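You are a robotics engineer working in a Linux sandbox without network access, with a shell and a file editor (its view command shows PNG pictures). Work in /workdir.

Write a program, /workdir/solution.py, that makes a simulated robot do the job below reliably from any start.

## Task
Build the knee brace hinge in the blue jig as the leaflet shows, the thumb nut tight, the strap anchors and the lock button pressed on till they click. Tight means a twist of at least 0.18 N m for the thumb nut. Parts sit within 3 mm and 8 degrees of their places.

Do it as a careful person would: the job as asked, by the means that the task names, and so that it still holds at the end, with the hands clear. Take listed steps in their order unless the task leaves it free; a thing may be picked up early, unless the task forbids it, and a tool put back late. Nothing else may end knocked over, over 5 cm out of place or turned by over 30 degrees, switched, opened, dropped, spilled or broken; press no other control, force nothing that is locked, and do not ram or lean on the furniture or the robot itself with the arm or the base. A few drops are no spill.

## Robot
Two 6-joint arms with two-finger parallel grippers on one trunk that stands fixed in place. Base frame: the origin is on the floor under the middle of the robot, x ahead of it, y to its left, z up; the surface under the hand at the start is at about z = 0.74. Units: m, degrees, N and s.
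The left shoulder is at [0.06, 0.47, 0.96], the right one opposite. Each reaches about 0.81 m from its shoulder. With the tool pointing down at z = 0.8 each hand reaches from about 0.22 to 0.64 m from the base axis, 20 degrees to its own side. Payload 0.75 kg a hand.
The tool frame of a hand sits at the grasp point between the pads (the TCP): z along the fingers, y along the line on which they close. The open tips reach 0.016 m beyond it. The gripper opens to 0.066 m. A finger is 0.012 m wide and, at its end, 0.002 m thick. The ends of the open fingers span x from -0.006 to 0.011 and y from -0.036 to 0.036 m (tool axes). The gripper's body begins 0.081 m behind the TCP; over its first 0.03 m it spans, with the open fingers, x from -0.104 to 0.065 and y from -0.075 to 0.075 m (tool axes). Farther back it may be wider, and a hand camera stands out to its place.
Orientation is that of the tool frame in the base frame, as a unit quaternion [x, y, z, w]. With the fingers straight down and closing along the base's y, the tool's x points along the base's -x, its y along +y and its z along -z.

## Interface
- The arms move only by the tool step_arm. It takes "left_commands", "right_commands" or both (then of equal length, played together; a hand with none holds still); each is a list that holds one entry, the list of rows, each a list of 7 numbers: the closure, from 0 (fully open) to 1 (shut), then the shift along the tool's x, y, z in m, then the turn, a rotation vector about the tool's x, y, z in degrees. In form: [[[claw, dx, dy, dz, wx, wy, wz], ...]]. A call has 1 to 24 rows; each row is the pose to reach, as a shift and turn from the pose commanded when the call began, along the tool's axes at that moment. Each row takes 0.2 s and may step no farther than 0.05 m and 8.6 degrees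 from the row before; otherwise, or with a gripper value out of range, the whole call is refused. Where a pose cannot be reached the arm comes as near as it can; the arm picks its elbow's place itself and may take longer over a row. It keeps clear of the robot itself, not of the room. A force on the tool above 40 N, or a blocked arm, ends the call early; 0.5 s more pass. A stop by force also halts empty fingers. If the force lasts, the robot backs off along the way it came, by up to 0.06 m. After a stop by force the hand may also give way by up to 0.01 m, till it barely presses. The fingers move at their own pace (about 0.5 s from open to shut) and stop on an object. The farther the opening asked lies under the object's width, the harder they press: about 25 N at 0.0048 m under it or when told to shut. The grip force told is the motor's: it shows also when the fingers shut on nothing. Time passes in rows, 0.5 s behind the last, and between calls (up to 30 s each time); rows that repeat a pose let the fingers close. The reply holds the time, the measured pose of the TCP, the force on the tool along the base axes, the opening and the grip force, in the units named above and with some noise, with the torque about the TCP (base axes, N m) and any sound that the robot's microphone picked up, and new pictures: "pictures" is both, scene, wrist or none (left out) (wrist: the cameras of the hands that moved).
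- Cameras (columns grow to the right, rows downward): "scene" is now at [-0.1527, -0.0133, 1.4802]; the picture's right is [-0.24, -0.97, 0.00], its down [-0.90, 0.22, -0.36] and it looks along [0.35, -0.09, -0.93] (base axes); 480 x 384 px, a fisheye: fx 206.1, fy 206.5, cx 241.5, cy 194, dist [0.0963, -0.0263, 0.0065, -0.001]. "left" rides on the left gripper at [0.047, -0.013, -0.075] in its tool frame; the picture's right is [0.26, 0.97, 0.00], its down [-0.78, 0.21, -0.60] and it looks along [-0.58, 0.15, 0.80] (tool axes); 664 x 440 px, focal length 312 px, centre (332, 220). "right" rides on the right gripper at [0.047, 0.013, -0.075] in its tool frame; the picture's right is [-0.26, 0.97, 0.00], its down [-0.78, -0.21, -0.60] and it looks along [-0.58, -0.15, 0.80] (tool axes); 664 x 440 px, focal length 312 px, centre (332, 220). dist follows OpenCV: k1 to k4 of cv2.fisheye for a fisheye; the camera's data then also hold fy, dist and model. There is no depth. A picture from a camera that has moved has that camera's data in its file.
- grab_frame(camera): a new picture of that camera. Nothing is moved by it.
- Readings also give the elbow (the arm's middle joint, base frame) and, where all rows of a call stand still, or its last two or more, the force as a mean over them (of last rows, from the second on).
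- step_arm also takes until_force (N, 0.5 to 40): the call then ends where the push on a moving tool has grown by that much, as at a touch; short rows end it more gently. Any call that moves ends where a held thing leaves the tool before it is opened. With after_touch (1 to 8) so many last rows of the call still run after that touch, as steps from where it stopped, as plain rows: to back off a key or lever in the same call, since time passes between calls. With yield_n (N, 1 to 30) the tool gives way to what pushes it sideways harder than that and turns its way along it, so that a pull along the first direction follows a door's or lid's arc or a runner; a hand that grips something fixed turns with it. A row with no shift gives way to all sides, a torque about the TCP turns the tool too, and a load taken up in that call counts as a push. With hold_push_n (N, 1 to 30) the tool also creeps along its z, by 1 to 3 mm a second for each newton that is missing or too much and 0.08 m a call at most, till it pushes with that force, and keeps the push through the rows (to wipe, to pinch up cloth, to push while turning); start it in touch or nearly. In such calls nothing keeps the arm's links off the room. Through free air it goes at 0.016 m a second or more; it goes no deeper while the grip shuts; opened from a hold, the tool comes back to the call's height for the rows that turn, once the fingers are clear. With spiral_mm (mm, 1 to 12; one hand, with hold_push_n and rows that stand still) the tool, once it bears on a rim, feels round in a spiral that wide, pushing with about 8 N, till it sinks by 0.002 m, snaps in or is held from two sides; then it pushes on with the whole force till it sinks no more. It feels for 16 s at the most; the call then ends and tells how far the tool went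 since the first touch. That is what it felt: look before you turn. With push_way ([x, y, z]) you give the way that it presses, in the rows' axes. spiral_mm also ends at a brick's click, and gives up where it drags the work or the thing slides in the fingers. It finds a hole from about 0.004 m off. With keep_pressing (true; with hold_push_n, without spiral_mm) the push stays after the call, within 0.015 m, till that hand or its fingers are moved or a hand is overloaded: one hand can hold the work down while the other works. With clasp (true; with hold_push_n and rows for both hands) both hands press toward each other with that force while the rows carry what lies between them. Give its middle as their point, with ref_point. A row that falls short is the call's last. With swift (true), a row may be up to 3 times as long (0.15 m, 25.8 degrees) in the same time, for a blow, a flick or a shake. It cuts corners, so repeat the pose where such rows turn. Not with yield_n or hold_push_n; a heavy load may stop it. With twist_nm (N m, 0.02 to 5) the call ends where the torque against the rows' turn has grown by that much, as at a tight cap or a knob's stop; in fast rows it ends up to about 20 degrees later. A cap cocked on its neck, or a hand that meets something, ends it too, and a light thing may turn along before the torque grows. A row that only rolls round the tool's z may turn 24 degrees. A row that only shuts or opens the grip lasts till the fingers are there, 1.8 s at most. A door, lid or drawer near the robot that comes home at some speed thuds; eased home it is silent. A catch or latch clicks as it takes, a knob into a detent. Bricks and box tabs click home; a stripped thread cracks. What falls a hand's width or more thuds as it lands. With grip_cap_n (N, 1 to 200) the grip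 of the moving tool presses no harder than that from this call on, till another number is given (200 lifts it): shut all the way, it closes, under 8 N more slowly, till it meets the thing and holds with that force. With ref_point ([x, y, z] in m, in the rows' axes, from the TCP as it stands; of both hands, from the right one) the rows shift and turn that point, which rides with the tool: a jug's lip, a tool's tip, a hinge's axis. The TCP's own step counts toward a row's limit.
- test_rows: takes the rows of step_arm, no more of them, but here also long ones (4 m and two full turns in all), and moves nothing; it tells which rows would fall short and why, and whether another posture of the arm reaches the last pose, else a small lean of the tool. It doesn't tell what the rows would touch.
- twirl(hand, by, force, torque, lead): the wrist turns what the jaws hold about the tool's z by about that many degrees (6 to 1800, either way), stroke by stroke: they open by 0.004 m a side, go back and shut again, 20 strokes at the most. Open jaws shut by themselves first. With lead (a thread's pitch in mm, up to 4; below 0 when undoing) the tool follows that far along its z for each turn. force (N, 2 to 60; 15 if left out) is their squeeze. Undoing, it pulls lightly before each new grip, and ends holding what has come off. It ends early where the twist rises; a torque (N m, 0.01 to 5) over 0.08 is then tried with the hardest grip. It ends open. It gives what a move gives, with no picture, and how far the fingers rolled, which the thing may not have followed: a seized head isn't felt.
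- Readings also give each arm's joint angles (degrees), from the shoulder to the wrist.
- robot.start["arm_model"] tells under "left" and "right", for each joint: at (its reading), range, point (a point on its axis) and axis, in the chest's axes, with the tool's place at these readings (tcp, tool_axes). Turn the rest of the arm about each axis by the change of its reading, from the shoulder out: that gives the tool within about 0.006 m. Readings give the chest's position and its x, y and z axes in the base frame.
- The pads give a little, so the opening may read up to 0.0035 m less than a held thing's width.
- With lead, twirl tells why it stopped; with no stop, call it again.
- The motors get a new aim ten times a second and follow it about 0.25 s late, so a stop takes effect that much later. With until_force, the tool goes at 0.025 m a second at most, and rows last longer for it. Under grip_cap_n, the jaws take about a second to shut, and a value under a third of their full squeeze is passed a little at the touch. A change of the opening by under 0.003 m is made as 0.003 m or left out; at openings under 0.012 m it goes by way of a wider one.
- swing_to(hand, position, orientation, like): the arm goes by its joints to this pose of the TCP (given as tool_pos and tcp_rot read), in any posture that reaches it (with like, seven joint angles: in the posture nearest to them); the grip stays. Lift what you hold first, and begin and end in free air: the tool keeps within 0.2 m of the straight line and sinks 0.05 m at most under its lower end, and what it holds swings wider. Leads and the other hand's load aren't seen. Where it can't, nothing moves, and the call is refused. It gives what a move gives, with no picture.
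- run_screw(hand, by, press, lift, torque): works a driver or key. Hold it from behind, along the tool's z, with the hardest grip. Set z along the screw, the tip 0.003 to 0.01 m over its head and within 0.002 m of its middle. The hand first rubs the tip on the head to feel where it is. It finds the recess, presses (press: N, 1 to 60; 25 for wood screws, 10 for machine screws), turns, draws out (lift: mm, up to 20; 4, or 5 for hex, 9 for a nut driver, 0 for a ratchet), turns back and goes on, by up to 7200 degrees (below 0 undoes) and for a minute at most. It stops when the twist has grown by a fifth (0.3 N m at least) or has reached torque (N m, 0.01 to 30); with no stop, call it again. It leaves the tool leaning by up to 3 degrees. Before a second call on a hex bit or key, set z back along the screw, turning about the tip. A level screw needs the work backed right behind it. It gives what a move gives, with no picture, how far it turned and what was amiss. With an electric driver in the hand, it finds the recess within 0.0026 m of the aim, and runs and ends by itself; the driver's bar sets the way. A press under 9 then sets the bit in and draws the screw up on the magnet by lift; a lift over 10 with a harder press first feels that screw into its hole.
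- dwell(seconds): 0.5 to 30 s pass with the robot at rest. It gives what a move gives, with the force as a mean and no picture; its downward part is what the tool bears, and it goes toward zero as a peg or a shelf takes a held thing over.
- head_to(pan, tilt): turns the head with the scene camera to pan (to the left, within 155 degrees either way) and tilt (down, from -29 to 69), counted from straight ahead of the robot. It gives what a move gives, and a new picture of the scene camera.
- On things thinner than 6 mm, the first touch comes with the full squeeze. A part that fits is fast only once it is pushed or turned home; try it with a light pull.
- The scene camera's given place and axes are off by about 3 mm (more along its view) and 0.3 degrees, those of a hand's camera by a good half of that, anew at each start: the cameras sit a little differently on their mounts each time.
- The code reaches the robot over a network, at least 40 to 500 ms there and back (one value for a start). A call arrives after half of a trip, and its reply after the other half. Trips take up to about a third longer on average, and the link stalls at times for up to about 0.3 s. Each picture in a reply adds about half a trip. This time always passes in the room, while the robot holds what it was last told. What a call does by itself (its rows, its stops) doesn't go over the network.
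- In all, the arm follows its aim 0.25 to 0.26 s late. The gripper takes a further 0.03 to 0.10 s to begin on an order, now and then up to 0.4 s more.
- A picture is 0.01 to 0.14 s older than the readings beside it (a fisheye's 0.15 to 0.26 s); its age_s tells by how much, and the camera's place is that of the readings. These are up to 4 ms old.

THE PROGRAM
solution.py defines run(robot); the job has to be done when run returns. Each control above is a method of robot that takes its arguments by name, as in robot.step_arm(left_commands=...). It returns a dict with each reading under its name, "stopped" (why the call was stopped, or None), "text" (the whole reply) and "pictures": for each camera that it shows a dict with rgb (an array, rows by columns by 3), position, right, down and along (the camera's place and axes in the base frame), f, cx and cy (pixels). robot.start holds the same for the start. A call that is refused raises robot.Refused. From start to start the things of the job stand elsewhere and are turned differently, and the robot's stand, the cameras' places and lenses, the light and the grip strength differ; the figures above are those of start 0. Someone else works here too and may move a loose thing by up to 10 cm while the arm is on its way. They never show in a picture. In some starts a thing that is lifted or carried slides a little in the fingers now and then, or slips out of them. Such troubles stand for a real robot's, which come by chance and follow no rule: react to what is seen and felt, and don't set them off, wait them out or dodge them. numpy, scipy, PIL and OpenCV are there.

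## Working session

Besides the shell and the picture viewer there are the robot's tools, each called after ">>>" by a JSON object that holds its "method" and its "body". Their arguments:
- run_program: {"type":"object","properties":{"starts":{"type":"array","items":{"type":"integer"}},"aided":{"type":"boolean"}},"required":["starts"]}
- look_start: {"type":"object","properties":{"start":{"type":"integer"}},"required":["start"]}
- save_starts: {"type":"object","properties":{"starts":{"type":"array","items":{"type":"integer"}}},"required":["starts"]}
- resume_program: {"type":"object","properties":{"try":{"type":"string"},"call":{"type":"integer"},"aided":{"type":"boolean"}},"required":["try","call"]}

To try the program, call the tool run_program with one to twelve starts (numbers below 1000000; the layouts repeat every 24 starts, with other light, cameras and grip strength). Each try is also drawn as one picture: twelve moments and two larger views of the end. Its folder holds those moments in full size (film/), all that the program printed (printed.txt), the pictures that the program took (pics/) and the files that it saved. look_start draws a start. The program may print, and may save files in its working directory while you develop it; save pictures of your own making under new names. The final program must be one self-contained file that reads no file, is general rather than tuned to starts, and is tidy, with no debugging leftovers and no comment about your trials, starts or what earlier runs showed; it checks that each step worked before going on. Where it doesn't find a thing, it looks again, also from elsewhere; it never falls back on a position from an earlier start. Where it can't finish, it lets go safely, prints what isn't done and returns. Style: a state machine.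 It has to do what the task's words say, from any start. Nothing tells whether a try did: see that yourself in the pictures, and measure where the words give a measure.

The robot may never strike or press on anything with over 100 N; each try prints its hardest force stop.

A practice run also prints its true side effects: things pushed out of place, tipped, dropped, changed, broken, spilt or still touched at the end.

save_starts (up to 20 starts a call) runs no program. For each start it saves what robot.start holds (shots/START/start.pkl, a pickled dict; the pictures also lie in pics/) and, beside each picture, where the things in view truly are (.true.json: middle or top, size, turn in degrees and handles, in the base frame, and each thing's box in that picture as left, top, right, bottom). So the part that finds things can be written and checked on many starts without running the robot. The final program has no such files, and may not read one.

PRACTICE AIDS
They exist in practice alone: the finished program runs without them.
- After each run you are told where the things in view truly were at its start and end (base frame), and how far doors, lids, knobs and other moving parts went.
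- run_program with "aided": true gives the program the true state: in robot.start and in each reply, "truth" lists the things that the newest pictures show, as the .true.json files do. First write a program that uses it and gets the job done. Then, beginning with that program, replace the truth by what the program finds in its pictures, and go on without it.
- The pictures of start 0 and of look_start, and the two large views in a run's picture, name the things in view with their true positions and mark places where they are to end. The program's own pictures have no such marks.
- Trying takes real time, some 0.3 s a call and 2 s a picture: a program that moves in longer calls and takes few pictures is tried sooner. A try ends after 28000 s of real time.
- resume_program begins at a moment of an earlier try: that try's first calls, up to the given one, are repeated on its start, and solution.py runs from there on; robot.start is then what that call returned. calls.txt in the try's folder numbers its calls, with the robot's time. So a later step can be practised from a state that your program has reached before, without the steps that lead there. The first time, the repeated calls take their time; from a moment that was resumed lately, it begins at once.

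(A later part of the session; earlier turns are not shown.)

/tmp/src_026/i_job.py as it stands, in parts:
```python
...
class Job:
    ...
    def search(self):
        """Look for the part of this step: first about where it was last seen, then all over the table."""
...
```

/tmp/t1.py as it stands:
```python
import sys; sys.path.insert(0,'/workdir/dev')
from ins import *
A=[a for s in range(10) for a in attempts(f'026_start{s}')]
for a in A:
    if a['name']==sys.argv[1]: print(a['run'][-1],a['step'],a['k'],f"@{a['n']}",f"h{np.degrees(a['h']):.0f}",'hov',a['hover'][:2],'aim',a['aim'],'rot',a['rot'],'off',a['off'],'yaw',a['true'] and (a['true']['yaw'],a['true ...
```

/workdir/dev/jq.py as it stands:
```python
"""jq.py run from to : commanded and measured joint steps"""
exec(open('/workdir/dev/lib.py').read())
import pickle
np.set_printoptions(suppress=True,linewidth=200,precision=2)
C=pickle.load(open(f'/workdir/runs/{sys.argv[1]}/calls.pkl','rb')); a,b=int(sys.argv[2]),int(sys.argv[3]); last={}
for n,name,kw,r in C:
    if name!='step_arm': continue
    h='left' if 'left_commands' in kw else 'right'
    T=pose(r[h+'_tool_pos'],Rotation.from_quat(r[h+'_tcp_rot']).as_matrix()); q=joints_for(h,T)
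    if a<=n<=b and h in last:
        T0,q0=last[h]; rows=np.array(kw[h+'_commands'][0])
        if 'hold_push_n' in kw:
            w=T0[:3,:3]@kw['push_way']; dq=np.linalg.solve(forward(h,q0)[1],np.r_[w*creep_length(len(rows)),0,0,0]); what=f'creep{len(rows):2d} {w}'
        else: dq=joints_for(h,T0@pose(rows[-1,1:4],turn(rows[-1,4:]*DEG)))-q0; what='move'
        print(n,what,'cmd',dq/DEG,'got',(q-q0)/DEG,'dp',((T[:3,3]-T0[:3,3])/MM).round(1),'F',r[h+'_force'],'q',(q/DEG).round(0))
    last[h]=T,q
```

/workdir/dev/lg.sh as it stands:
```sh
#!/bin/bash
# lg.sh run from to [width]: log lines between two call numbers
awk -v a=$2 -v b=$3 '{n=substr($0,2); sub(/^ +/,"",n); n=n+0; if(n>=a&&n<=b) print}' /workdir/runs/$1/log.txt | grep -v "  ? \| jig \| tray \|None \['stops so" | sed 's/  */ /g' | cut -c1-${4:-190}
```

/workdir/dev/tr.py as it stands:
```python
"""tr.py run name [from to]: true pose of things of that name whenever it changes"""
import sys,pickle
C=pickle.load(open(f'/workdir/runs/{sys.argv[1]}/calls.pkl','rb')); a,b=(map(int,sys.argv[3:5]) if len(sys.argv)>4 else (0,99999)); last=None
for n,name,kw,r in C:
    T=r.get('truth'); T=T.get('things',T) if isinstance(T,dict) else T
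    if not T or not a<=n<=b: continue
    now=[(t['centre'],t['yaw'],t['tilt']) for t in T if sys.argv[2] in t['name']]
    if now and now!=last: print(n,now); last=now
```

```bash
cd /workdir; cat > /tmp/t7.py <<'E'
import re,glob,numpy as np,collections
D=collections.defaultdict(list)
for d in sorted(glob.glob('runs/026_start*')):
    name=None;state=None;seq=[]
    for l in open(d+'/log.txt'):
        if '== ' in l: state=l.split('== ')[1].split()[0]; seq=[]
        m=re.search(r'plan (.*) (left|right) cost',l)
        if m: name=m[1]
        m=re.search(r'sink ([\d.]+): miss \[(.*?)\]',l)
        if m and state=='place': seq.append((float(m[1]),float(m[2].split()[2])))
        m=re.search(r'entered (\d+) at ([-\d.]+) tilt ([\d.]+)',l)
        if m and state=='place':
            ok=float(m[2])<float(m[1])+2.8
            if any(b>0.7*a and a>2.5 for a,b in seq) or not ok: D[name].append(f"{d[-1]}{'+' if ok else '-'}[{seq[0][0]:.0f}>"+'>'.join(f'{b:.1f}' for a,b in seq)+f' t{m[3]}]')
            seq=[]
for k in D: print(k,' '.join(D[k]))
E
python3 /tmp/t7.py; dev/lg.sh 026_start7 228 262 200 | grep -v "cuff\| hub"
```

```text
cuff 0-[9>6.5>6.5>6.5 t0.5] 0-[10>8.0>7.9 t0.5] 1-[11>7.1>7.3>7.3 t0.3] 3+[11>3.4>2.4>0.2 t0.1] 8+[9>6.2>2.5>0.4 t0.2] 9-[10>6.8>6.7>6.7 t0.5]
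washer 0-[8>5.6>5.1 t0.3] 0+[7>3.6>2.6>0.4 t0.4] 0-[8>5.9>5.8 t1.3] 0-[7>5.7>5.8 t1.7] 0-[7>6.0>5.8 t1.4] 0-[7>5.9>5.3 t1.2] 0-[8>5.5>5.3 t1.1] 0-[8>5.7>5.4 t0.7] 1-[7>5.8>5.6 t0.7] 1+[7>5.0>4.7>0.8 t3.0] 2-[8>5.9>4.0>3.6 t3.9] 2-[7>5.5>5.3 t0.9] 4-[7>6.4>5.6 t0.7] 4-[8>5.6>5.4 t1.1] 5+[7>5.4>-1.5 t0.8] 5-[8>6.1>5.7 t1.2] 5+[8>4.8>4.5>-8.4 t1.0] 6-[8>4.7>4.3>4.0 t4.1] 7-[29>28.0>27.3 t0.7] 7-[29>26.6>26.1 t0.6] 7-[8>5.8>4.9 t1.0] 7-[28>25.8>25.4 t0.4] 7-[15>14.7>14.8 t0.9] 7-[14>14.2>14.3 t0.7] 7-[14>13.2>13.2 t0.9] 8-[7>6.5>6.2 t1.1] 8-[8>5.7>4.9 t0.2] 8-[7>4.9>4.4 t1.9] 9-[7>5.2>5.0 t1.3] 9-[8>4.8>4.5>4.3 t5.7]
calf bar 0-[8>3.4>2.2>2.0>0.9 t3.3] 0-[23>9.4>5.6>2.8>2.8>2.3 t2.4] 0-[8>6.2>5.0 t0.6] 0-[8>5.6>2.6>1.6>0.7 t2.3] 0-[23>8.0>4.2>2.3>1.7>1.6 t2.4] 0-[8>5.5>5.0 t0.6] 0-[7>5.9>5.8 t0.6] 0-[8>5.9>3.7>3.8 t1.8] 0-[7>2.6>1.1>0.9 t2.5] 0-[7>5.5>5.1 t0.9] 0-[7>5.3>3.6>3.6 t1.5] 0-[7>5.5>4.5 t1.0] 2-[6>5.2>4.5 t1.1] 2-[22>14.1>14.1>14.1 t0.8] 2-[21>10.9>10.0>9.9 t0.5] 2-[7>5.3>4.2 t1.8] 2-[7>3.5>3.5>2.4>1.6>0.3 t2.2] 2-[21>12.8>12.8>12.6 t0.6] 2-[8>3.8>2.0>0.9 t3.1] 2-[21>12.0>12.1>12.0 t1.1] 2-[22>12.0>12.0>12.0 t2.1] 2-[23>12.1>12.1>12.1 t1.3] 2+[15>3.5>3.5>3.7 t4.0] 2-[7>5.0>3.4>2.8 t1.9] 3-[7>4.6>2.2>1.7>1.0 t3.1] 4-[8>5.0>3.6>3.3 t2.4] 4-[21>10.6>10.7>10.6 t1.0] 5-[8>2.4>1.1>0.8 t2.5] 6-[8>3.2>2.4>1.4>1.1 t2.6] 6-[20>10.8>11.1>11.1 t1.2] 8-[7>2.4>2.2>1.9 t2.8] 9-[21>12.8>12.8>12.8 t1.2] 9-[8>3.5>2.4>1.7>1.5 t1.9]
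red pin 0+[6>4.5>-0.4 t1.8]
nut 0-[8>6.7>6.4 t3.0] 8-[9>6.1>5.9 t0.6]
anchor 0+[10>3.1>2.5>2.4 t0.1] 0+[10>2.6>2.3>2.2 t0.1] 0-[10>8.1>8.1 t0.6] 0-[10>3.1>3.0>2.9 t0.5] 1+[9>2.8>2.7>2.7 t0.2] 1-[10>7.4>7.3 t0.8] 1-[10>7.6>7.6 t0.9] 1+[10>5.5>3.1>2.3>2.3 t0.2] 1+[9>2.7>2.6>2.5 t0.2] 2-[10>2.9>2.8>2.7 t0.1] 2-[10>8.9>8.9 t0.7] 2-[9>2.8>2.9>2.8 t0.5] 3+[9>2.7>2.6>2.6 t0.1] 4+[10>2.8>2.7>2.7 t0.2] 6-[9>4.8>3.1>3.1>3.1 t0.4] 6-[8>7.3>7.3 t0.4] 6-[9>7.8>7.8 t0.8] 6-[10>3.4>3.2>2.7 t0.1] 6-[10>8.7>8.7 t0.7] 6-[9>7.3>7.3 t0.2] 6-[9>7.0>6.9 t0.3]
green pin 1-[8>4.5>4.2>4.0 t0.6]
button 1-[8>3.2>3.2>3.0 t0.1] 3-[7>4.8>4.9>4.9 t1.4] 3-[9>5.6>5.6>5.6 t0.3] 8-[11>7.5>7.4>7.4 t0.2] 8-[8>7.0>7.0 t0.3] 8-[9>7.3>7.2 t0.9] 8-[8>7.0>7.0 t0.5] 8-[9>7.0>6.9 t0.6] 8-[9>7.1>7.1 t0.5] 8-[10>10.4>10.4 t0.3] 8-[9>6.9>6.8 t1.1] 8-[9>7.0>7.0 t0.3] 8-[8>6.9>6.8 t0.8] 8-[9>7.4>7.3 t0.5] 8-[8>6.9>6.9 t0.8] 8-[8>6.9>6.9 t0.8] 8-[9>7.1>7.0 t0.8] 8-[11>10.6>10.6 t0.5] 8-[8>6.9>7.0 t0.7] 8-[7>7.2>7.2 t0.2] 8-[9>7.2>7.1 t0.6] 8-[9>7.1>7.1 t0.8] 8-[8>6.8>6.8 t0.5] 8-[8>7.1>7.1 t0.6] 8-[9>6.6>6.6 t0.7] 8-[11>10.7>10.7 t0.8] 8-[9>7.0>6.9 t0.5] 8-[9>6.8>6.8 t0.3] 8-[9>7.1>7.0 t0.4] 8-[8>7.2>7.3 t0.4] 8-[7>7.4>7.3 t0.1] 8-[9>6.7>6.6 t0.8] 8-[9>7.0>7.0 t0.4] 8-[11>10.9>10.7 t0.2] 8-[7>7.0>7.0 t0.3] 8-[7>7.1>7.0 t0.1] 8-[8>7.0>7.0 t0.1] 8-[9>7.1>7.1 t0.6] 8-[8>7.0>6.9 t0.9] 8-[9>7.1>7.1 t0.7] 8-[8>7.3>7.2 t0.6] 8-[11>10.0>7.3 t0.1] 8-[8>7.2>7.2 t0.3]
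hub 4-[7>6.1>5.9 t0.7]
plate 4+[16>3.1>3.2>0.3 t0.7]
pad 5+[11>2.6>2.0>1.9 t0.4]
thigh bar 9+[6>4.2>-2.4 t0.3]
[229 327.5] left washer 0.39 n11 d [ 2.1 0.3 5.1 0.2 2.4 -0.2] s 18 | seen [569.1 29.4 839.4] true [0.57, 0.029] foot 0.827 yaw -69.0 tilt 43
[230 329.9] hover: miss [ 1.5 -0.1 10.4] [-0.2 -0. 0.3] F [-1. -1. 1.] open 22.9
[231 329.9] left washer 0.26 n9 d [-1.9 -1.3 -2.9 3.7 2.6 0.6] s 13 | seen [588.3 7.9 816.9] true [0.594, 0.009] foot 0.812 yaw -70.0 tilt 43
[232 331.1] glide: miss [ 1.5 -0.4 6.9] [-0.3 -0.5 0.2] F [ 0. -0. 1.] open 22.9
[233 332.1] glide: miss [ 0.8 -0.5 2.4] [-0.3 -0.5 0.2] F [1. 0. 0.] open 22.9
[234 332.9] glide: miss [ 0.2 -0.8 -0.4] [-0.2 -0.6 0.2] F [-0. 1. 1.] open 22.9
[235 334.8] hover: miss [ 2.7 0. 10.9] [ 0. -0.3 0.4] F [1. 1. 0.] open 22.9
[236 335.8] glide: miss [ 1.5 -0.1 6.8] [-0.1 -0.2 0.2] F [ 2. -0. 0.] open 22.9
[237 336.8] glide: miss [ 0.2 -0.3 0.9] [-0.1 -0.1 0.2] F [1. 0. 1.] open 22.9
[238 337.5] glide: miss [ 0.2 -0.3 0.1] [-0.1 -0.1 0.2] F [ 0. -0. 0.] open 22.9
[239 338.7] sink 7.6: miss [ 0.5 -0.5 0.5] [-0.1 -0.2 0.2] F [-0. 0. 3.] open 22.9
[240 338.7] left washer 0.26 n9 d [ 0.2 0.5 0. -1.3 1.1 -0.7] s 0 | seen [589.5 10. 802.7] true [0.593, 0.009] foot 0.795 yaw -70.0 tilt 43
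[240 338.7] entered 34 at 34.6 tilt 0.2: miss [ 0.5 -0.7 0.6] [-0.1 -0.2 0.2] F [-0. 0. 3.] open 22.9
[241 341.3] sink 28.7: miss [ 1.5 -0.7 26.6] [-0. -0.5 0.2] F [-1. -1. 1.] open 22.9
[242 343.6] sink 26.6: miss [ 1.2 -1.1 26.1] [ 0. -0.7 0.2] F [-1. 1. 7.] open 22.9
[243 343.6] left washer 0.33 n9 d [ 0.7 -0.3 0.4 2.4 0.7 0.6] s 1 | seen [590.4 8.4 800.5] true [0.593, 0.009] foot 0.794 yaw -69.0 tilt 41
[243 343.6] entered 6 at 32.1 tilt 0.6: miss [ 1.4 -1. 26.1] [ 0.1 -0.6 0.2] F [-1. 1. 7.] open 22.9
[246 347.8] left washer 0.32 n13 d [-2.7 -2.4 -1.9 2.8 1.4 0.3] s 10 | seen [563.4 27.8 828.7] true [0.569, 0.031] foot 0.824 yaw -69.0 tilt 42
[247 350.2] hover: miss [ 3. -1. 12.5] [ 0.1 -0.3 0.1] F [ 1. -1. 1.] open 22.9
[248 350.2] left washer 0.36 n10 d [ 2.9 1.3 5.6 0.7 1.1 -1.1] s 14 | seen [591.9 10. 827.7] true [0.592, 0.009] foot 0.816 yaw -69.0 tilt 41
[249 352.2] hover: miss [ 1.5 -0.2 9.6] [-0.1 -0.1 0.2] F [-0. 1. 1.] open 22.9
[250 353.2] glide: miss [ 0.4 -0.2 5.2] [-0.1 -0.1 0.2] F [ 2. -0. 1.] open 22.9
[251 354.2] glide: miss [ 1. -0.2 3.8] [-0.1 -0.4 0.2] F [1. 0. 2.] open 22.9
[252 355.2] glide: miss [ 0.6 -0.3 -0.5] [-0.1 -0.6 0.1] F [2. 1. 1.] open 22.9
[253 357.1] hover: miss [1.2 0.3 7.3] [-0. 0.1 0.1] F [2. 1. 0.] open 22.9
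[254 357.1] left washer 0.36 n14 d [-2.2 -7.1 -3.9 0.8 1.6 2. ] s 38 | seen [586.4 3.6 812.9] true [0.592, 0.011] foot 0.81 yaw -70.0 tilt 42
[255 358.4] glide: miss [1.2 0.3 4.8] [0. 0. 0.1] F [ 2. -0. 0.] open 22.9
[256 359.3] glide: miss [0.6 0.2 2. ] [-0. -0.2 0. ] F [1. 0. 1.] open 22.9
[257 360.1] glide: miss [-0.1 -0.1 0.3] [-0. -0.1 0. ] F [ 2. -0. 1.] open 22.9
[258 361.2] sink 7.8: miss [ 1.9 -0.6 5.8] [-0.1 -0.8 -0.1] F [1. 1. 3.] open 22.9
[259 362.2] sink 5.8: miss [ 2.1 -1. 4.9] [-0.1 -0.9 -0.1] F [ 1. -0. 5.] open 22.9
[260 362.2] left washer 0.26 n11 d [-2.1 2.4 -7.2 2.6 5.4 1. ] s 16 | seen [586.5 11.5 799.9] true [0.592, 0.009] foot 0.801 yaw -69.0 tilt 41
[260 362.2] entered 34 at 39.1 tilt 1.0: miss [ 2.2 -1. 5.1] [-0.1 -1. -0. ] F [ 1. -0. 5.] open 22.9
```

```bash
cd /workdir; dev/lg.sh 026_start7 212 228 200 | grep -v "cuff\| hub"; diff -rq src /tmp/src_026
```

```text
[212 308.3] left washer 0.64 n23 d [-0. -0.1 -0.3 0.1 0. 0. ] s 0 | seen [591. 12.5 813.1] true [0.595, 0.011] foot 0.812 yaw -50.0 tilt 1
[213 309.3] glide: miss [1.1 1. 4.4] [0.1 0.4 0. ] F [-1. 0. 1.] open 24.5
[214 310.2] glide: miss [ 1.7 -0.7 2.1] [0. 0.1 0.1] F [1. 0. 2.] open 24.5
[215 311.0] glide: miss [ 1.1 -0.5 -0.7] [0. 0.2 0. ] F [ 2. -0. 2.] open 24.5
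[216 313.0] hover: miss [ 3.2 -0. 10. ] [ 0.1 -0.1 0.1] F [-0. 1. 1.] open 24.5
[217 313.9] glide: miss [ 1.3 -0.1 3.9] [0.1 0.2 0.2] F [2. 1. 1.] open 24.5
[218 314.9] glide: miss [ 0.2 0.1 -0.4] [0.2 0.1 0.2] F [ 2. 0. -0.] open 24.5
[219 316.1] sink 7.1: miss [ 1.8 -0.2 4.9] [ 0.2 -0.6 0.3] F [ 2. -1. 2.] open 24.5
[220 317.1] sink 4.9: miss [ 1.8 -0.7 3.4] [ 0.1 -0.8 0.2] F [1. 0. 5.] open 24.2
[221 317.8] sink 3.4: miss [ 1.3 -0.6 2.3] [ 0.2 -0.6 0.2] F [1. 0. 0.] open 24.0
[222 318.6] sink 2.3: miss [ 0.5 -0.7 1. ] [ 0.1 -0.4 0.1] F [-2. 1. 3.] open 23.6
[223 318.6] left washer 0.29 n9 d [ 0. 0.3 -0.4 0.6 1.1 0. ] s 1 | seen [589.6 10. 802.7] true [0.594, 0.009] foot 0.794 yaw -64.0 tilt 44
[223 318.6] entered 34 at 35.1 tilt 0.4: miss [ 0.7 -0.8 1.1] [ 0.3 -0.3 0.1] F [-2. 1. 3.] open 23.6
[224 321.2] sink 29.2: miss [ 1.4 -0.9 28. ] [ 0.5 -0.5 0.2] F [-4. 0. 6.] open 23.0
[225 323.5] sink 28.0: miss [ 2. -0.9 27.3] [ 0.4 -0.7 0.2] F [-3. 1. 7.] open 23.0
[226 323.5] left washer 0.30 n9 d [ 0.2 0.2 -0. 0.1 0.6 -0.1] s 0 | seen [590.5 8.9 801.3] true [0.594, 0.009] foot 0.793 yaw -69.0 tilt 43
[226 323.5] entered 6 at 33.3 tilt 0.7: miss [ 1.8 -1.1 27.3] [ 0.4 -0.6 0.2] F [-3. 1. 7.] open 23.0
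```

```bash
cd /workdir; python3 /tmp/t1.py anchor | cut -c1-190; grep -a "sits anchor" runs/026_start*/log.txt | sed 's/.*start//; s/.log.txt//; s/  */ /g' | awk '{printf "%s | ", $0} NR%2==0{print ""}' | cut -c1-200
```

```text
0 16 0 @1152 h-3 hov [-0.6  3.5] aim [0.4 0.3] rot [-0.1 -0.2  0. ] off [1. 1.] yaw (-89.0, 0) [(0.0, 2.4)] end [ 0.8 -1.3  2.4] OK
0 17 0 @1188 h-3 hov [ 0.6 -2.9] aim [-0.1  0.5] rot [ 0.1 -0.  -0.2] off [0. 0.] yaw (-90.0, 0) [(0.0, 2.2)] end [0.7 0.3 2.2] OK
0 18 0 @1240 h4 hov [-1.1 -0.8] aim [-0.1  0.3] rot [ 0.1  0.1 -0.1] off [ -11.7 -198.7] yaw (-91.0, 0) [(0.0, 8.5)] end [1.3 1.7 8.1] 
0 18 1 @1250 h4 hov [-2.2  0.3] aim [0.  0.3] rot [-0.2 -0.3  0.3] off [ -14.4 -198.5] yaw (-91.0, 1) [(0.0, 3.0)] end [0.4 0.5 2.9] 
0 18 2 @1262 h4 hov [-1.7  0.3] aim [-2.6  0.3] rot [-0.1  0.3  0.1] off [ -14.9 -198.4] yaw (-91.0, 0) [(0.0, 0.4)] end [1.2 0.1 0.2] OK
0 19 0 @1301 h3 hov [ 3.4 -0.7] aim [0.4 0.2] rot [-0.1 -0.  -0.1] off [ 0.9 -1.1] yaw (-91.0, 1) [(0.0, 0.7)] end [-0.8  0.5  0.8] OK
1 16 0 @779 h-3 hov [ 0.1 -2.6] aim [0.  0.4] rot [-0.  -0.1 -0. ] off [0.9 1. ] yaw (-89.0, 0) [(0.0, 2.6)] end [0.5 1.1 2.7] OK
1 17 0 @817 h-2 hov [0.8 0.4] aim [-0.4  0. ] rot [-0.2  0.3  0.3] off [0. 0.] yaw (-89.0, 0) [(0.0, 0.5)] end [-0.6  0.   0.3] OK
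1 18 0 @862 h-6 hov [ 0.4 -1.5] aim [ 0.2 -0.4] rot [ 0.1 -0.3 -0.2] off [  19.7 -199. ] yaw (-89.0, 1) [(0.0, 7.5)] end [1.4 1.9 7.3] 
1 18 1 @881 h-5 hov [-0.3 -1.4] aim [ 0.  -0.4] rot [ 0.3 -0.3  0. ] off [  19.  -199.1] yaw (-89.0, 1) [(0.0, 7.8)] end [1.8 1.5 7.6] 
1 18 2 @892 h-5 hov [-1.5 -4.7] aim [-1.5 -0.1] rot [-0.2  0.5 -0.3] off [0. 0.] yaw (-89.0, 0) [(0.0, 2.7)] end [2.3 1.1 2.3] OK
1 19 0 @934 h-5 hov [ 0.7 -1.6] aim [-0.2  0. ] rot [0.  0.3 0.3] off [1.  0.1] yaw (-89.0, 0) [(0.0, 2.5)] end [0.  0.6 2.5] OK
2 16 0 @915 h2 hov [-0.1 -2.1] aim [-0.3 -0.3] rot [-0.   0.1  0.1] off [ 1. -0.] yaw (-90.0, 0) [(0.0, 2.9)] end [ 0.3 -0.5  2.7] 
2 16 1 @928 h2 hov [1.4 2.6] aim [-0.7 -0.2] rot [0.  0.1 0.1] off [ 1. -0.] yaw (-90.0, 0) [(0.0, 0.8)] end [-0.4  0.   0.8] OK
2 17 0 @965 h1 hov [1.1 3. ] aim [0.  0.1] rot [ 0.1  0.2 -0.1] off [0. 1.] yaw (-90.0, 0) [(0.0, 0.3)] end [-0.3  0.   0.1] OK
2 18 0 @1015 h-8 hov [1.1 2.8] aim [-0.4  1.3] rot [-0.1  0.2 -0.1] off [  28.7 -195.9] yaw (-90.0, 0) [(0.0, 9.1)] end [2.1 2.8 8.9] 
2 18 1 @1026 h-8 hov [0.1 4.2] aim [-1.  -0.5] rot [-0.1 -0.2  0.1] off [  28.7 -197.9] yaw (-90.0, 1) [(0.0, 2.8)] end [-0.1 -0.7  2.8] 
2 19 0 @1071 h-7 hov [0.3 2.7] aim [0.9 0.1] rot [0.2 0.1 0.4] off [1.  0.1] yaw (-90.0, 0) [(0.0, 0.6)] end [-0.2 -0.3  0.6] OK
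3 16 0 @758 h2 hov [4.  2.7] aim [ 0.2 -0.3] rot [0.1 0.4 0. ] off [ 1. -0.] yaw (-90.0, 0) [(0.0, 2.6)] end [ 0.4 -0.6  2.3] OK
3 17 0 @795 h3 hov [ 3.4 -0. ] aim [ 0.6 -0.3] rot [-0.1  0.1  0.1] off [0. 0.] yaw (-89.0, 0) [(0.0, -0.2)] end [ 0.  -0.3 -0.4] OK
3 18 0 @833 h2 hov [-2.1  0.5] aim [-0.3 -0.1] rot [-0.1 -0.   0. ] off [ -3.  -88.9] yaw (-89.0, 0) [(0.0, 2.4)] end [0.3 0.2 2.6] OK
3 19 0 @876 h2 hov [0.9 1.8] aim [-0.2 -0.2] rot [-0.1  0.1  0.3] off [ 1. -0.] yaw (-89.0, 0) [(0.0, 2.5)] end [ 0.5 -0.   2.3] OK
4 16 0 @766 h-4 hov [-0.2 -3.2] aim [0.1 0. ] rot [ 0.1 -0.1  0.2] off [1.  0.1] yaw (-89.0, 0) [(0.0, 2.6)] end [ 1.  -0.2  2.7] OK
4 17 0 @804 h-3 hov [2.7 1.8] aim [-0.3  0.4] rot [ 0.1 -0.1  0.3] off [-0.1  1. ] yaw (-89.0, 1) [(0.0, 2.5)] end [-0.   0.3  2.4] OK
4 18 0 @842 h0 hov [ 2.9 -0.6] aim [ 0.1 -0.7] rot [ 0.2  0.1 -0. ] off [   0.1 -200. ] yaw (-90.0, 0) [(0.0, 0.5)] end [-0.6  0.3  0.4] OK
4 19 0 @876 h0 hov [ 1.3 -1.3] aim [0.5 0. ] rot [ 0.1  0.3 -0.2] off [ 1. -1.] yaw (-90.0, 0) [(0.0, 0.4)] end [-0.1  0.1  0.2] OK
5 16 0 @728 h-1 hov [2.3 1.2] aim [-0.3  0. ] rot [-0.2 -0.1 -0.1] off [0. 0.] yaw (-90.0, 1) [(0.0, 0.3)] end [ 0.  -0.5  0.4] OK
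5 17 0 @764 h-1 hov [2.1 0.6] aim [-0.2  0. ] rot [ 0.  -0.1 -0.2] off [0. 0.] yaw (-90.0, 0) [(0.0, -0.0)] end [-1.1  0.6 -0.4] OK
5 18 0 @799 h1 hov [3.3 0.3] aim [-0.4  0. ] rot [ 0.  -0.   0.1] off [  -5.3 -290. ] yaw (-90.0, 0) [(0.0, 0.3)] end [-0.8 -0.   0. ] OK
5 19 0 @842 h1 hov [0.2 1.7] aim [0.  0.1] rot [ 0.3 -1.   0.5] off [0. 1.] yaw (-90.0, 1) [(0.0, 0.3)] end [ 0.8 -0.1  0.4] OK
6 16 0 @749 h4 hov [-1.4  3.4] aim [-0.2  0.6] rot [0.  0.2 0.1] off [0.1 2. ] yaw (-90.0, 0) [(0.0, 2.9)] end [ 1.3 -1.9  3.1] 
6 16 1 @764 h4 hov [-3.5  0.4] aim [-0.9  0.1] rot [0.2 0.3 0.1] off [0. 0.] yaw (-89.0, 0) [(0.0, 0.4)] end [ 0.6 -0.7  0.5] OK
6 17 0 @801 h3 hov [2.3 2.4] aim [0.  0.1] rot [0.1 0.  0.2] off [0. 0.] yaw (-90.0, 0) [(0.0, 0.2)] end [-0.5 -0.1 -0.1] OK
6 18 0 @837 h-0 hov [-1.4  0.8] aim [0.3 0.6] rot [ 0.1 -0.2  0. ] off [   2.8 -199. ] yaw (-91.0, 1) [(0.0, 7.2)] end [0.4 1.  7.3] 
6 18 1 @853 h-0 hov [-1.4  0.5] aim [0.  0.6] rot [ 0.2 -0.4  0.3] off [   2.1 -199. ] yaw (-90.0, 1) [(0.0, 8.0)] end [1.  1.3 7.8] 
6 18 2 @863 h0 hov [-2.4  0.4] aim [-2.2  0.2] rot [-0.3  0.1  0.2] off [  -1.5 -199. ] yaw (-91.0, 0) [(0.0, 2.8)] end [1.4 0.5 2.7] 
6 18 3 @878 h-1 hov [-0.6 -0.4] aim [ 1.2 -0.2] rot [ 0.  -0.3 -0.4] off [   5.3 -200. ] yaw (-91.0, 1) [(0.0, 9.0)] end [1.6 0.9 8.7] 
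6 18 4 @899 h-0 hov [-1.4 -0.7] aim [-0.4  1.1] rot [-0.1 -0.  -0. ] off [   1.5 -198. ] yaw (-91.0, 0) [(0.0, 7.4)] end [ 0.7 -0.2  7.3] 
6 18 5 @914 h-0 hov [-1.1 -1.2] aim [-0.4 -2. ] rot [-0.1  0.2 -0.2] off [   3.4 -201. ] yaw (-91.0, 0) [(0.0, 6.9)] end [-0.1  1.9  6.9] 
6 18 6 @925 h0 hov [-2.4 -0.7] aim [-3.  -0.5] rot [-0.1  0.1  0.4] off [  -1.8 -200. ] yaw (-90.0, 0) [(0.0, 0.7)] end [1.9 0.2 0.6] OK
6 19 0 @961 h-0 hov [ 2.8 -1.3] aim [ 0.3 -0.1] rot [-0.1  0.1 -0. ] off [1. 0.] yaw (-91.0, 0) [(0.0, 2.6)] end [ 0.1 -0.1  2.4] OK
0:[1160 1619.6] sits anchor [-0.2 -0.1 -0.3] tilt 0.1 turned 0.2 | 0:[1196 1665.7] sits anchor [-0.1 -0.2 -0.3] tilt 0.1 turned 1.0 | 
0:[1269 1759.6] sits anchor [-0.5 -0.2 -0.3] tilt 0.1 turned 2.5 | 0:[1307 1809.5] sits anchor [-0.1 0.1 -0.1] tilt 0.1 turned 0.1 | 
1:[787 1161.4] sits anchor [-0.2 0. -0.2] tilt 0.2 turned 1.0 | 1:[824 1207.6] sits anchor [-0.3 0. -0.2] tilt 0.1 turned 0.5 | 
1:[901 1300.3] sits anchor [-0.1 0.1 -0.1] tilt 0.0 turned 0.6 | 1:[942 1351.1] sits anchor [-0.3 -0. -0.2] tilt 0.2 turned 1.9 | 
2:[934 1639.9] sits anchor [-0.4 0. -0.1] tilt 0.1 turned 0.0 | 2:[971 1698.9] sits anchor [-0.1 -0.2 -0. ] tilt 0.2 turned 0.2 | 
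2:[1034 1796.9] sits anchor [-0.4 -0.3 -0. ] tilt 0.1 turned 0.4 | 2:[1078 1866.0] sits anchor [-0.1 -0.1 -0.1] tilt 0.2 turned 1.0 | 
3:[767 1270.3] sits anchor [-0.2 -0.1 -0.3] tilt 0.1 turned 0.3 | 3:[801 1320.4] sits anchor [-0.1 -0.3 -0.2] tilt 0.1 turned 0.1 | 
3:[841 1382.0] sits anchor [-0.2 0.1 -0.3] tilt 0.1 turned 0.4 | 3:[884 1443.2] sits anchor [-0.3 0. -0.4] tilt 0.1 turned 0.7 | 
4:[774 1198.2] sits anchor [-0.3 -0. -0.1] tilt 0.2 turned 0.2 | 4:[812 1246.3] sits anchor [-0.2 -0.2 -0.1] tilt 0.1 turned 0.7 | 
4:[849 1299.3] sits anchor [-0.1 0.1 -0.1] tilt 0.1 turned 0.2 | 4:[882 1343.5] sits anchor [-0.1 0.1 -0.2] tilt 0.1 turned 0.1 | 
5:[735 1325.5] sits anchor [-0.2 -0. -0.1] tilt 0.2 turned 0.6 | 5:[770 1379.6] sits anchor [-0.3 0. -0.3] tilt 0.1 turned 0.7 | 
5:[805 1438.3] sits anchor [-0.1 0.1 -0.2] tilt 0.1 turned 0.2 | 5:[850 1506.5] sits anchor [-0.3 0. -0.3] tilt 0.0 turned 0.5 | 
6:[772 1383.5] sits anchor [-0.4 0. -0.2] tilt 0.1 turned 0.7 | 6:[808 1438.5] sits anchor [-0.3 -0.1 -0.2] tilt 0.1 turned 0.0 | 
6:[932 1618.4] sits anchor [-0.5 0.1 -0.2] tilt 0.0 turned 0.3 | 6:[969 1675.4] sits anchor [-0.4 0. -0.3] tilt 0.0 turned 0.0 | 
```

```bash
cd /workdir; dev/lg.sh 026_start8 570 600 200 | grep -v "cuff\|plate"; python3 dev/tr.py 026_start8 "hinge hub" 570 600;  python3 dev/tr.py 026_start8 "thumb nut" 570 600; python3 dev/jq.py 026_start8 574 582 | cut -c1-200
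```

```text
[570 920.5] hover: miss [ 3. -1.3 10.2] [0.2 0.1 0. ] F [1. 1. 0.] open 32.8
[571 922.5] hover: miss [1.1 0.5 5.9] [-0.1 -0. 0.2] F [1. 0. 0.] open 32.8
[572 922.5] right hub 0.75 n14 d [-0. -0. -0. -0. -0. -0.] s 0 | seen [589.5 16. 762.1] true [0.599, 0.01] foot 0.762 yaw -90.0 tilt 0
[572 922.5] right nut 0.97 n85 d [-0.1 -0.1 0. -0. 0.2 -0.3] s 0 | seen [590. 16.8 815.3] true [0.592, 0.011] foot 0.815 yaw 26.0 tilt 1
[573 924.3] glide: miss [-0.2 0.4 1.4] [-0.2 0.2 -0.1] F [-2. -0. 1.] open 32.8
[574 925.3] glide: miss [0.1 0.2 1.3] [-0.2 0.1 -0.1] F [0. 0. 1.] open 32.8
[575 926.3] glide: miss [-0.2 0.1 -0.6] [-0.2 0.1 -0.1] F [-1. 1. 1.] open 32.8
[576 927.7] sink 8.6: miss [1.4 0. 6.1] [-0.3 -0.6 -0. ] F [-3. 1. 5.] open 32.8
[577 928.9] sink 6.1: miss [ 1.4 -0.1 5.9] [-0.3 -0.6 -0. ] F [-4. 1. 5.] open 32.8
[578 928.9] right nut 0.97 n84 d [-0.2 -0. 0. 0.2 0.1 -0.2] s 0 | seen [589.7 16.4 806.6] true [0.593, 0.011] foot 0.806 yaw 26.0 tilt 1
[578 928.9] entered 0 at 6.2 tilt 0.6: miss [0.7 0.2 6.2] [-0.1 -0.6 -0.2] F [-4. 1. 5.] open 32.8
[581 933.4] right hub 0.05 n1 d [-0.3 0.5 -0.1 -0. -0. -0. ] s 0 | seen [589.1 16.5 762. ] true [0.579, -0.013] foot 0.791 yaw -86.0 tilt 0
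[581 933.4] right nut 0.85 n69 d [ 0.2 -0. -0. 0. -0.4 -0.1] s 0 | seen [568.9 -8.2 829.5] true [0.572, -0.013] foot 0.829 yaw 26.0 tilt 0
[582 936.7] hover: miss [0.1 1.6 7.5] [-0. 0.6 0.5] F [-1. 0. -1.] open 32.4
[583 936.7] right hub 0.05 n1 d [ 1.3 -1.6 2.9 3.2 2.7 -0. ] s 15 | seen [590.8 14.4 765. ] true [0.598, 0.01] foot 0.777 yaw -91.0 tilt 1
[583 936.7] right nut 0.85 n82 d [-0.2 -0.1 0. -0.6 0.7 -1.2] s 2 | seen [587.8 16.5 816.5] true [0.591, 0.01] foot 0.816 yaw 26.0 tilt 1
[584 938.6] glide: miss [-0.3 1.5 1.6] [ 0.1 1.5 -0.5] F [-2. 2. 0.] open 32.4
[585 939.6] glide: miss [-0.3 1.3 1.2] [ 0.1 1.5 -0.5] F [-2. 1. -0.] open 32.4
[586 940.6] glide: miss [0.4 0.7 1. ] [ 0.2 1.1 -0.6] F [-0. 1. -1.] open 32.4
[587 941.6] glide: miss [0.7 0. 0.4] [ 0.1 1.1 -0.5] F [ 1. 1. -0.] open 32.4
[588 943.8] hover: miss [ 2. -0.6 9. ] [-0. 0.4 -0.2] F [ 2. -0. -1.] open 32.4
[589 945.0] glide: miss [ 1.2 -0.2 6.5] [ 0.1 0.3 -0.2] F [1. 0. 0.] open 32.4
[590 946.2] glide: miss [ 0.4 -0.1 2.8] [ 0. 0.1 -0.2] F [1. 1. 0.] open 32.4
[591 947.2] glide: miss [ 0.3 -0.3 1.3] [ 0.1 0.1 -0.2] F [ 0. -0. -0.] open 32.4
[592 948.2] glide: miss [ 0.1 -0.2 -0. ] [ 0.1 0.1 -0.2] F [ 2. 1. -0.] open 32.4
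[593 949.6] sink 9.2: miss [ 0.2 -0.1 1.1] [ 0.1 0.1 -0.1] F [ 2. -0. -0.] open 32.4
[594 950.6] sink 1.1: miss [-0.1 0. -0.1] [ 0.1 0.1 -0.1] F [ 1. -0. -1.] open 32.4
[595 950.6] right nut 0.88 n87 d [-0. 0. -0. -0.1 0.3 -1.1] s 0 | seen [589. 15.2 801. ] true [0.592, 0.01] foot 0.801 yaw 26.0 tilt 0
[595 950.6] entered 0 at 0.6 tilt 0.4: miss [-0.1 -0.1 0.6] [ 0.2 0.3 -0.9] F [ 1. -0. -1.] open 32.4
[595 950.6] == release step 14 cpu 32 at 04:30:53
[597 954.1] == check step 14 cpu 32 at 04:31:03
[599 956.6] right nut 0.94 n84 d [-0. 0. -0.5 -0. -0.1 -1.6] s 1 | seen [589.4 15.8 799.9] true [0.591, 0.01] foot 0.8 yaw 26.0 tilt 0
[599 956.6] right hub 0.00 n0 d [0. 0. 0. 0. 0. 0.] s 0 | seen [589.3 16. 761.8] true [0.599, 0.01] foot 0.762 yaw -91.0 tilt 0
[599 956.6] sits nut [-0.1 -0. -0.4] tilt 0.1 turned 0.0
[599 956.6] == reach_nut step 14 cpu 32 at 04:31:07
[599 956.6] stroke left 72
570 [([0.599, 0.01, 0.785], -90.0, 0)]
576 [([0.6, 0.01, 0.784], -90.0, 0)]
579 [([0.602, 0.01, 0.804], -90.0, 1)]
580 [([0.579, -0.013, 0.815], -86.0, 0)]
582 [([0.598, 0.01, 0.802], -91.0, 1)]
584 [([0.598, 0.01, 0.797], -90.0, 1)]
585 [([0.598, 0.01, 0.796], -90.0, 1)]
586 [([0.599, 0.01, 0.796], -91.0, 1)]
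588 [([0.601, 0.01, 0.804], -91.0, 1)]
589 [([0.6, 0.01, 0.801], -91.0, 0)]
590 [([0.6, 0.01, 0.798], -91.0, 0)]
591 [([0.599, 0.009, 0.796], -91.0, 0)]
592 [([0.599, 0.009, 0.795], -91.0, 0)]
593 [([0.599, 0.01, 0.787], -91.0, 0)]
594 [([0.599, 0.009, 0.786], -91.0, 0)]
596 [([0.599, 0.01, 0.785], -91.0, 0)]
570 [([0.595, 0.011, 0.832], 26.0, 1)]
571 [([0.592, 0.011, 0.828], 26.0, 1)]
572 [([0.592, 0.011, 0.827], 26.0, 1)]
573 [([0.591, 0.01, 0.823], 26.0, 1)]
574 [([0.592, 0.01, 0.823], 26.0, 1)]
575 [([0.591, 0.01, 0.821], 26.0, 1)]
576 [([0.593, 0.011, 0.819], 26.0, 1)]
577 [([0.593, 0.011, 0.818], 26.0, 1)]
579 [([0.594, 0.01, 0.831], 25.0, 1)]
580 [([0.572, -0.013, 0.841], 26.0, 0)]
582 [([0.591, 0.011, 0.829], 26.0, 1)]
583 [([0.591, 0.01, 0.829], 26.0, 1)]
584 [([0.591, 0.01, 0.824], 26.0, 1)]
585 [([0.591, 0.01, 0.823], 26.0, 1)]
586 [([0.592, 0.01, 0.823], 26.0, 1)]
588 [([0.593, 0.011, 0.831], 26.0, 1)]
589 [([0.593, 0.01, 0.828], 26.0, 0)]
590 [([0.592, 0.01, 0.825], 26.0, 0)]
591 [([0.592, 0.01, 0.823], 26.0, 0)]
592 [([0.592, 0.01, 0.822], 26.0, 0)]
593 [([0.592, 0.01, 0.814], 26.0, 0)]
594 [([0.592, 0.01, 0.813], 26.0, 0)]
596 [([0.591, 0.01, 0.812], 26.0, 0)]
574 creep 1 [ 0.1  -0.15 -0.98] cmd [-0.03  0.14  0.04  0.11 -0.17 -0.13] got [-0.    0.05 -0.02 -0.04 -0.13  0.02] dp [ 0.3  0.1 -0.1] F [0.2, 0.4, 1.4] q [ 41.  68.  42.   8.  24. -12.]
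575 creep 1 [ 0.03 -0.12 -0.99] cmd [-0.02  0.13  0.07  0.1  -0.19 -0.11] got [-0.02  0.11  0.17  0.12 -0.27 -0.14] dp [-0.1 -0.3 -1.9] F [-1.0, 0.2, 1.4] q [ 41.  68.  42.   8.  24. -12.]
576 creep 3 [-0.01 -0.02 -1.  ] cmd [-0.01  0.71  0.16  0.29 -0.86 -0.32] got [ 0.01  0.37  0.1   0.27 -1.08 -0.39] dp [ 1.   0.9 -2.6] F [-2.8, -2.0, 4.8] q [ 41.  69.  42.   8.  23. -12.]
577 creep 2 [-0.   -0.01 -1.  ] cmd [-0.    0.44  0.05  0.18 -0.49 -0.2 ] got [-0.01  0.02 -0.    0.03 -0.02 -0.04] dp [ 0.1 -0.1 -0.2] F [-3.2, -2.0, 5.0] q [ 41.  69.  42.   8.  23. -12.]
579 move cmd [ 0.31 -3.62 -0.82 -0.94  1.2   1.11] got [-0.06 -1.01 -0.5  -1.07  1.56  1.08] dp [ 1.3 -0.8 12.2] F [3.5, 1.9, -3.5] q [ 41.  68.  41.   7.  24. -11.]
580 move cmd [-0.68 -7.98 13.74  2.98 -4.15 -3.8 ] got [-0.51 -8.14 13.27  3.84 -3.74 -4.45] dp [-22.4 -23.2  11. ] F [2.9, 4.0, -1.8] q [ 40.  59.  55.  11.  20. -15.]
582 move cmd [  0.39  10.22 -14.29  -2.23   5.89   2.7 ] got [  0.43   8.51 -14.43  -1.88   6.08   2.19] dp [ 19.3  24.5 -12.3] F [-1.1, -0.6, -1.0] q [ 41.  68.  40.   9.  26. -13.]
```

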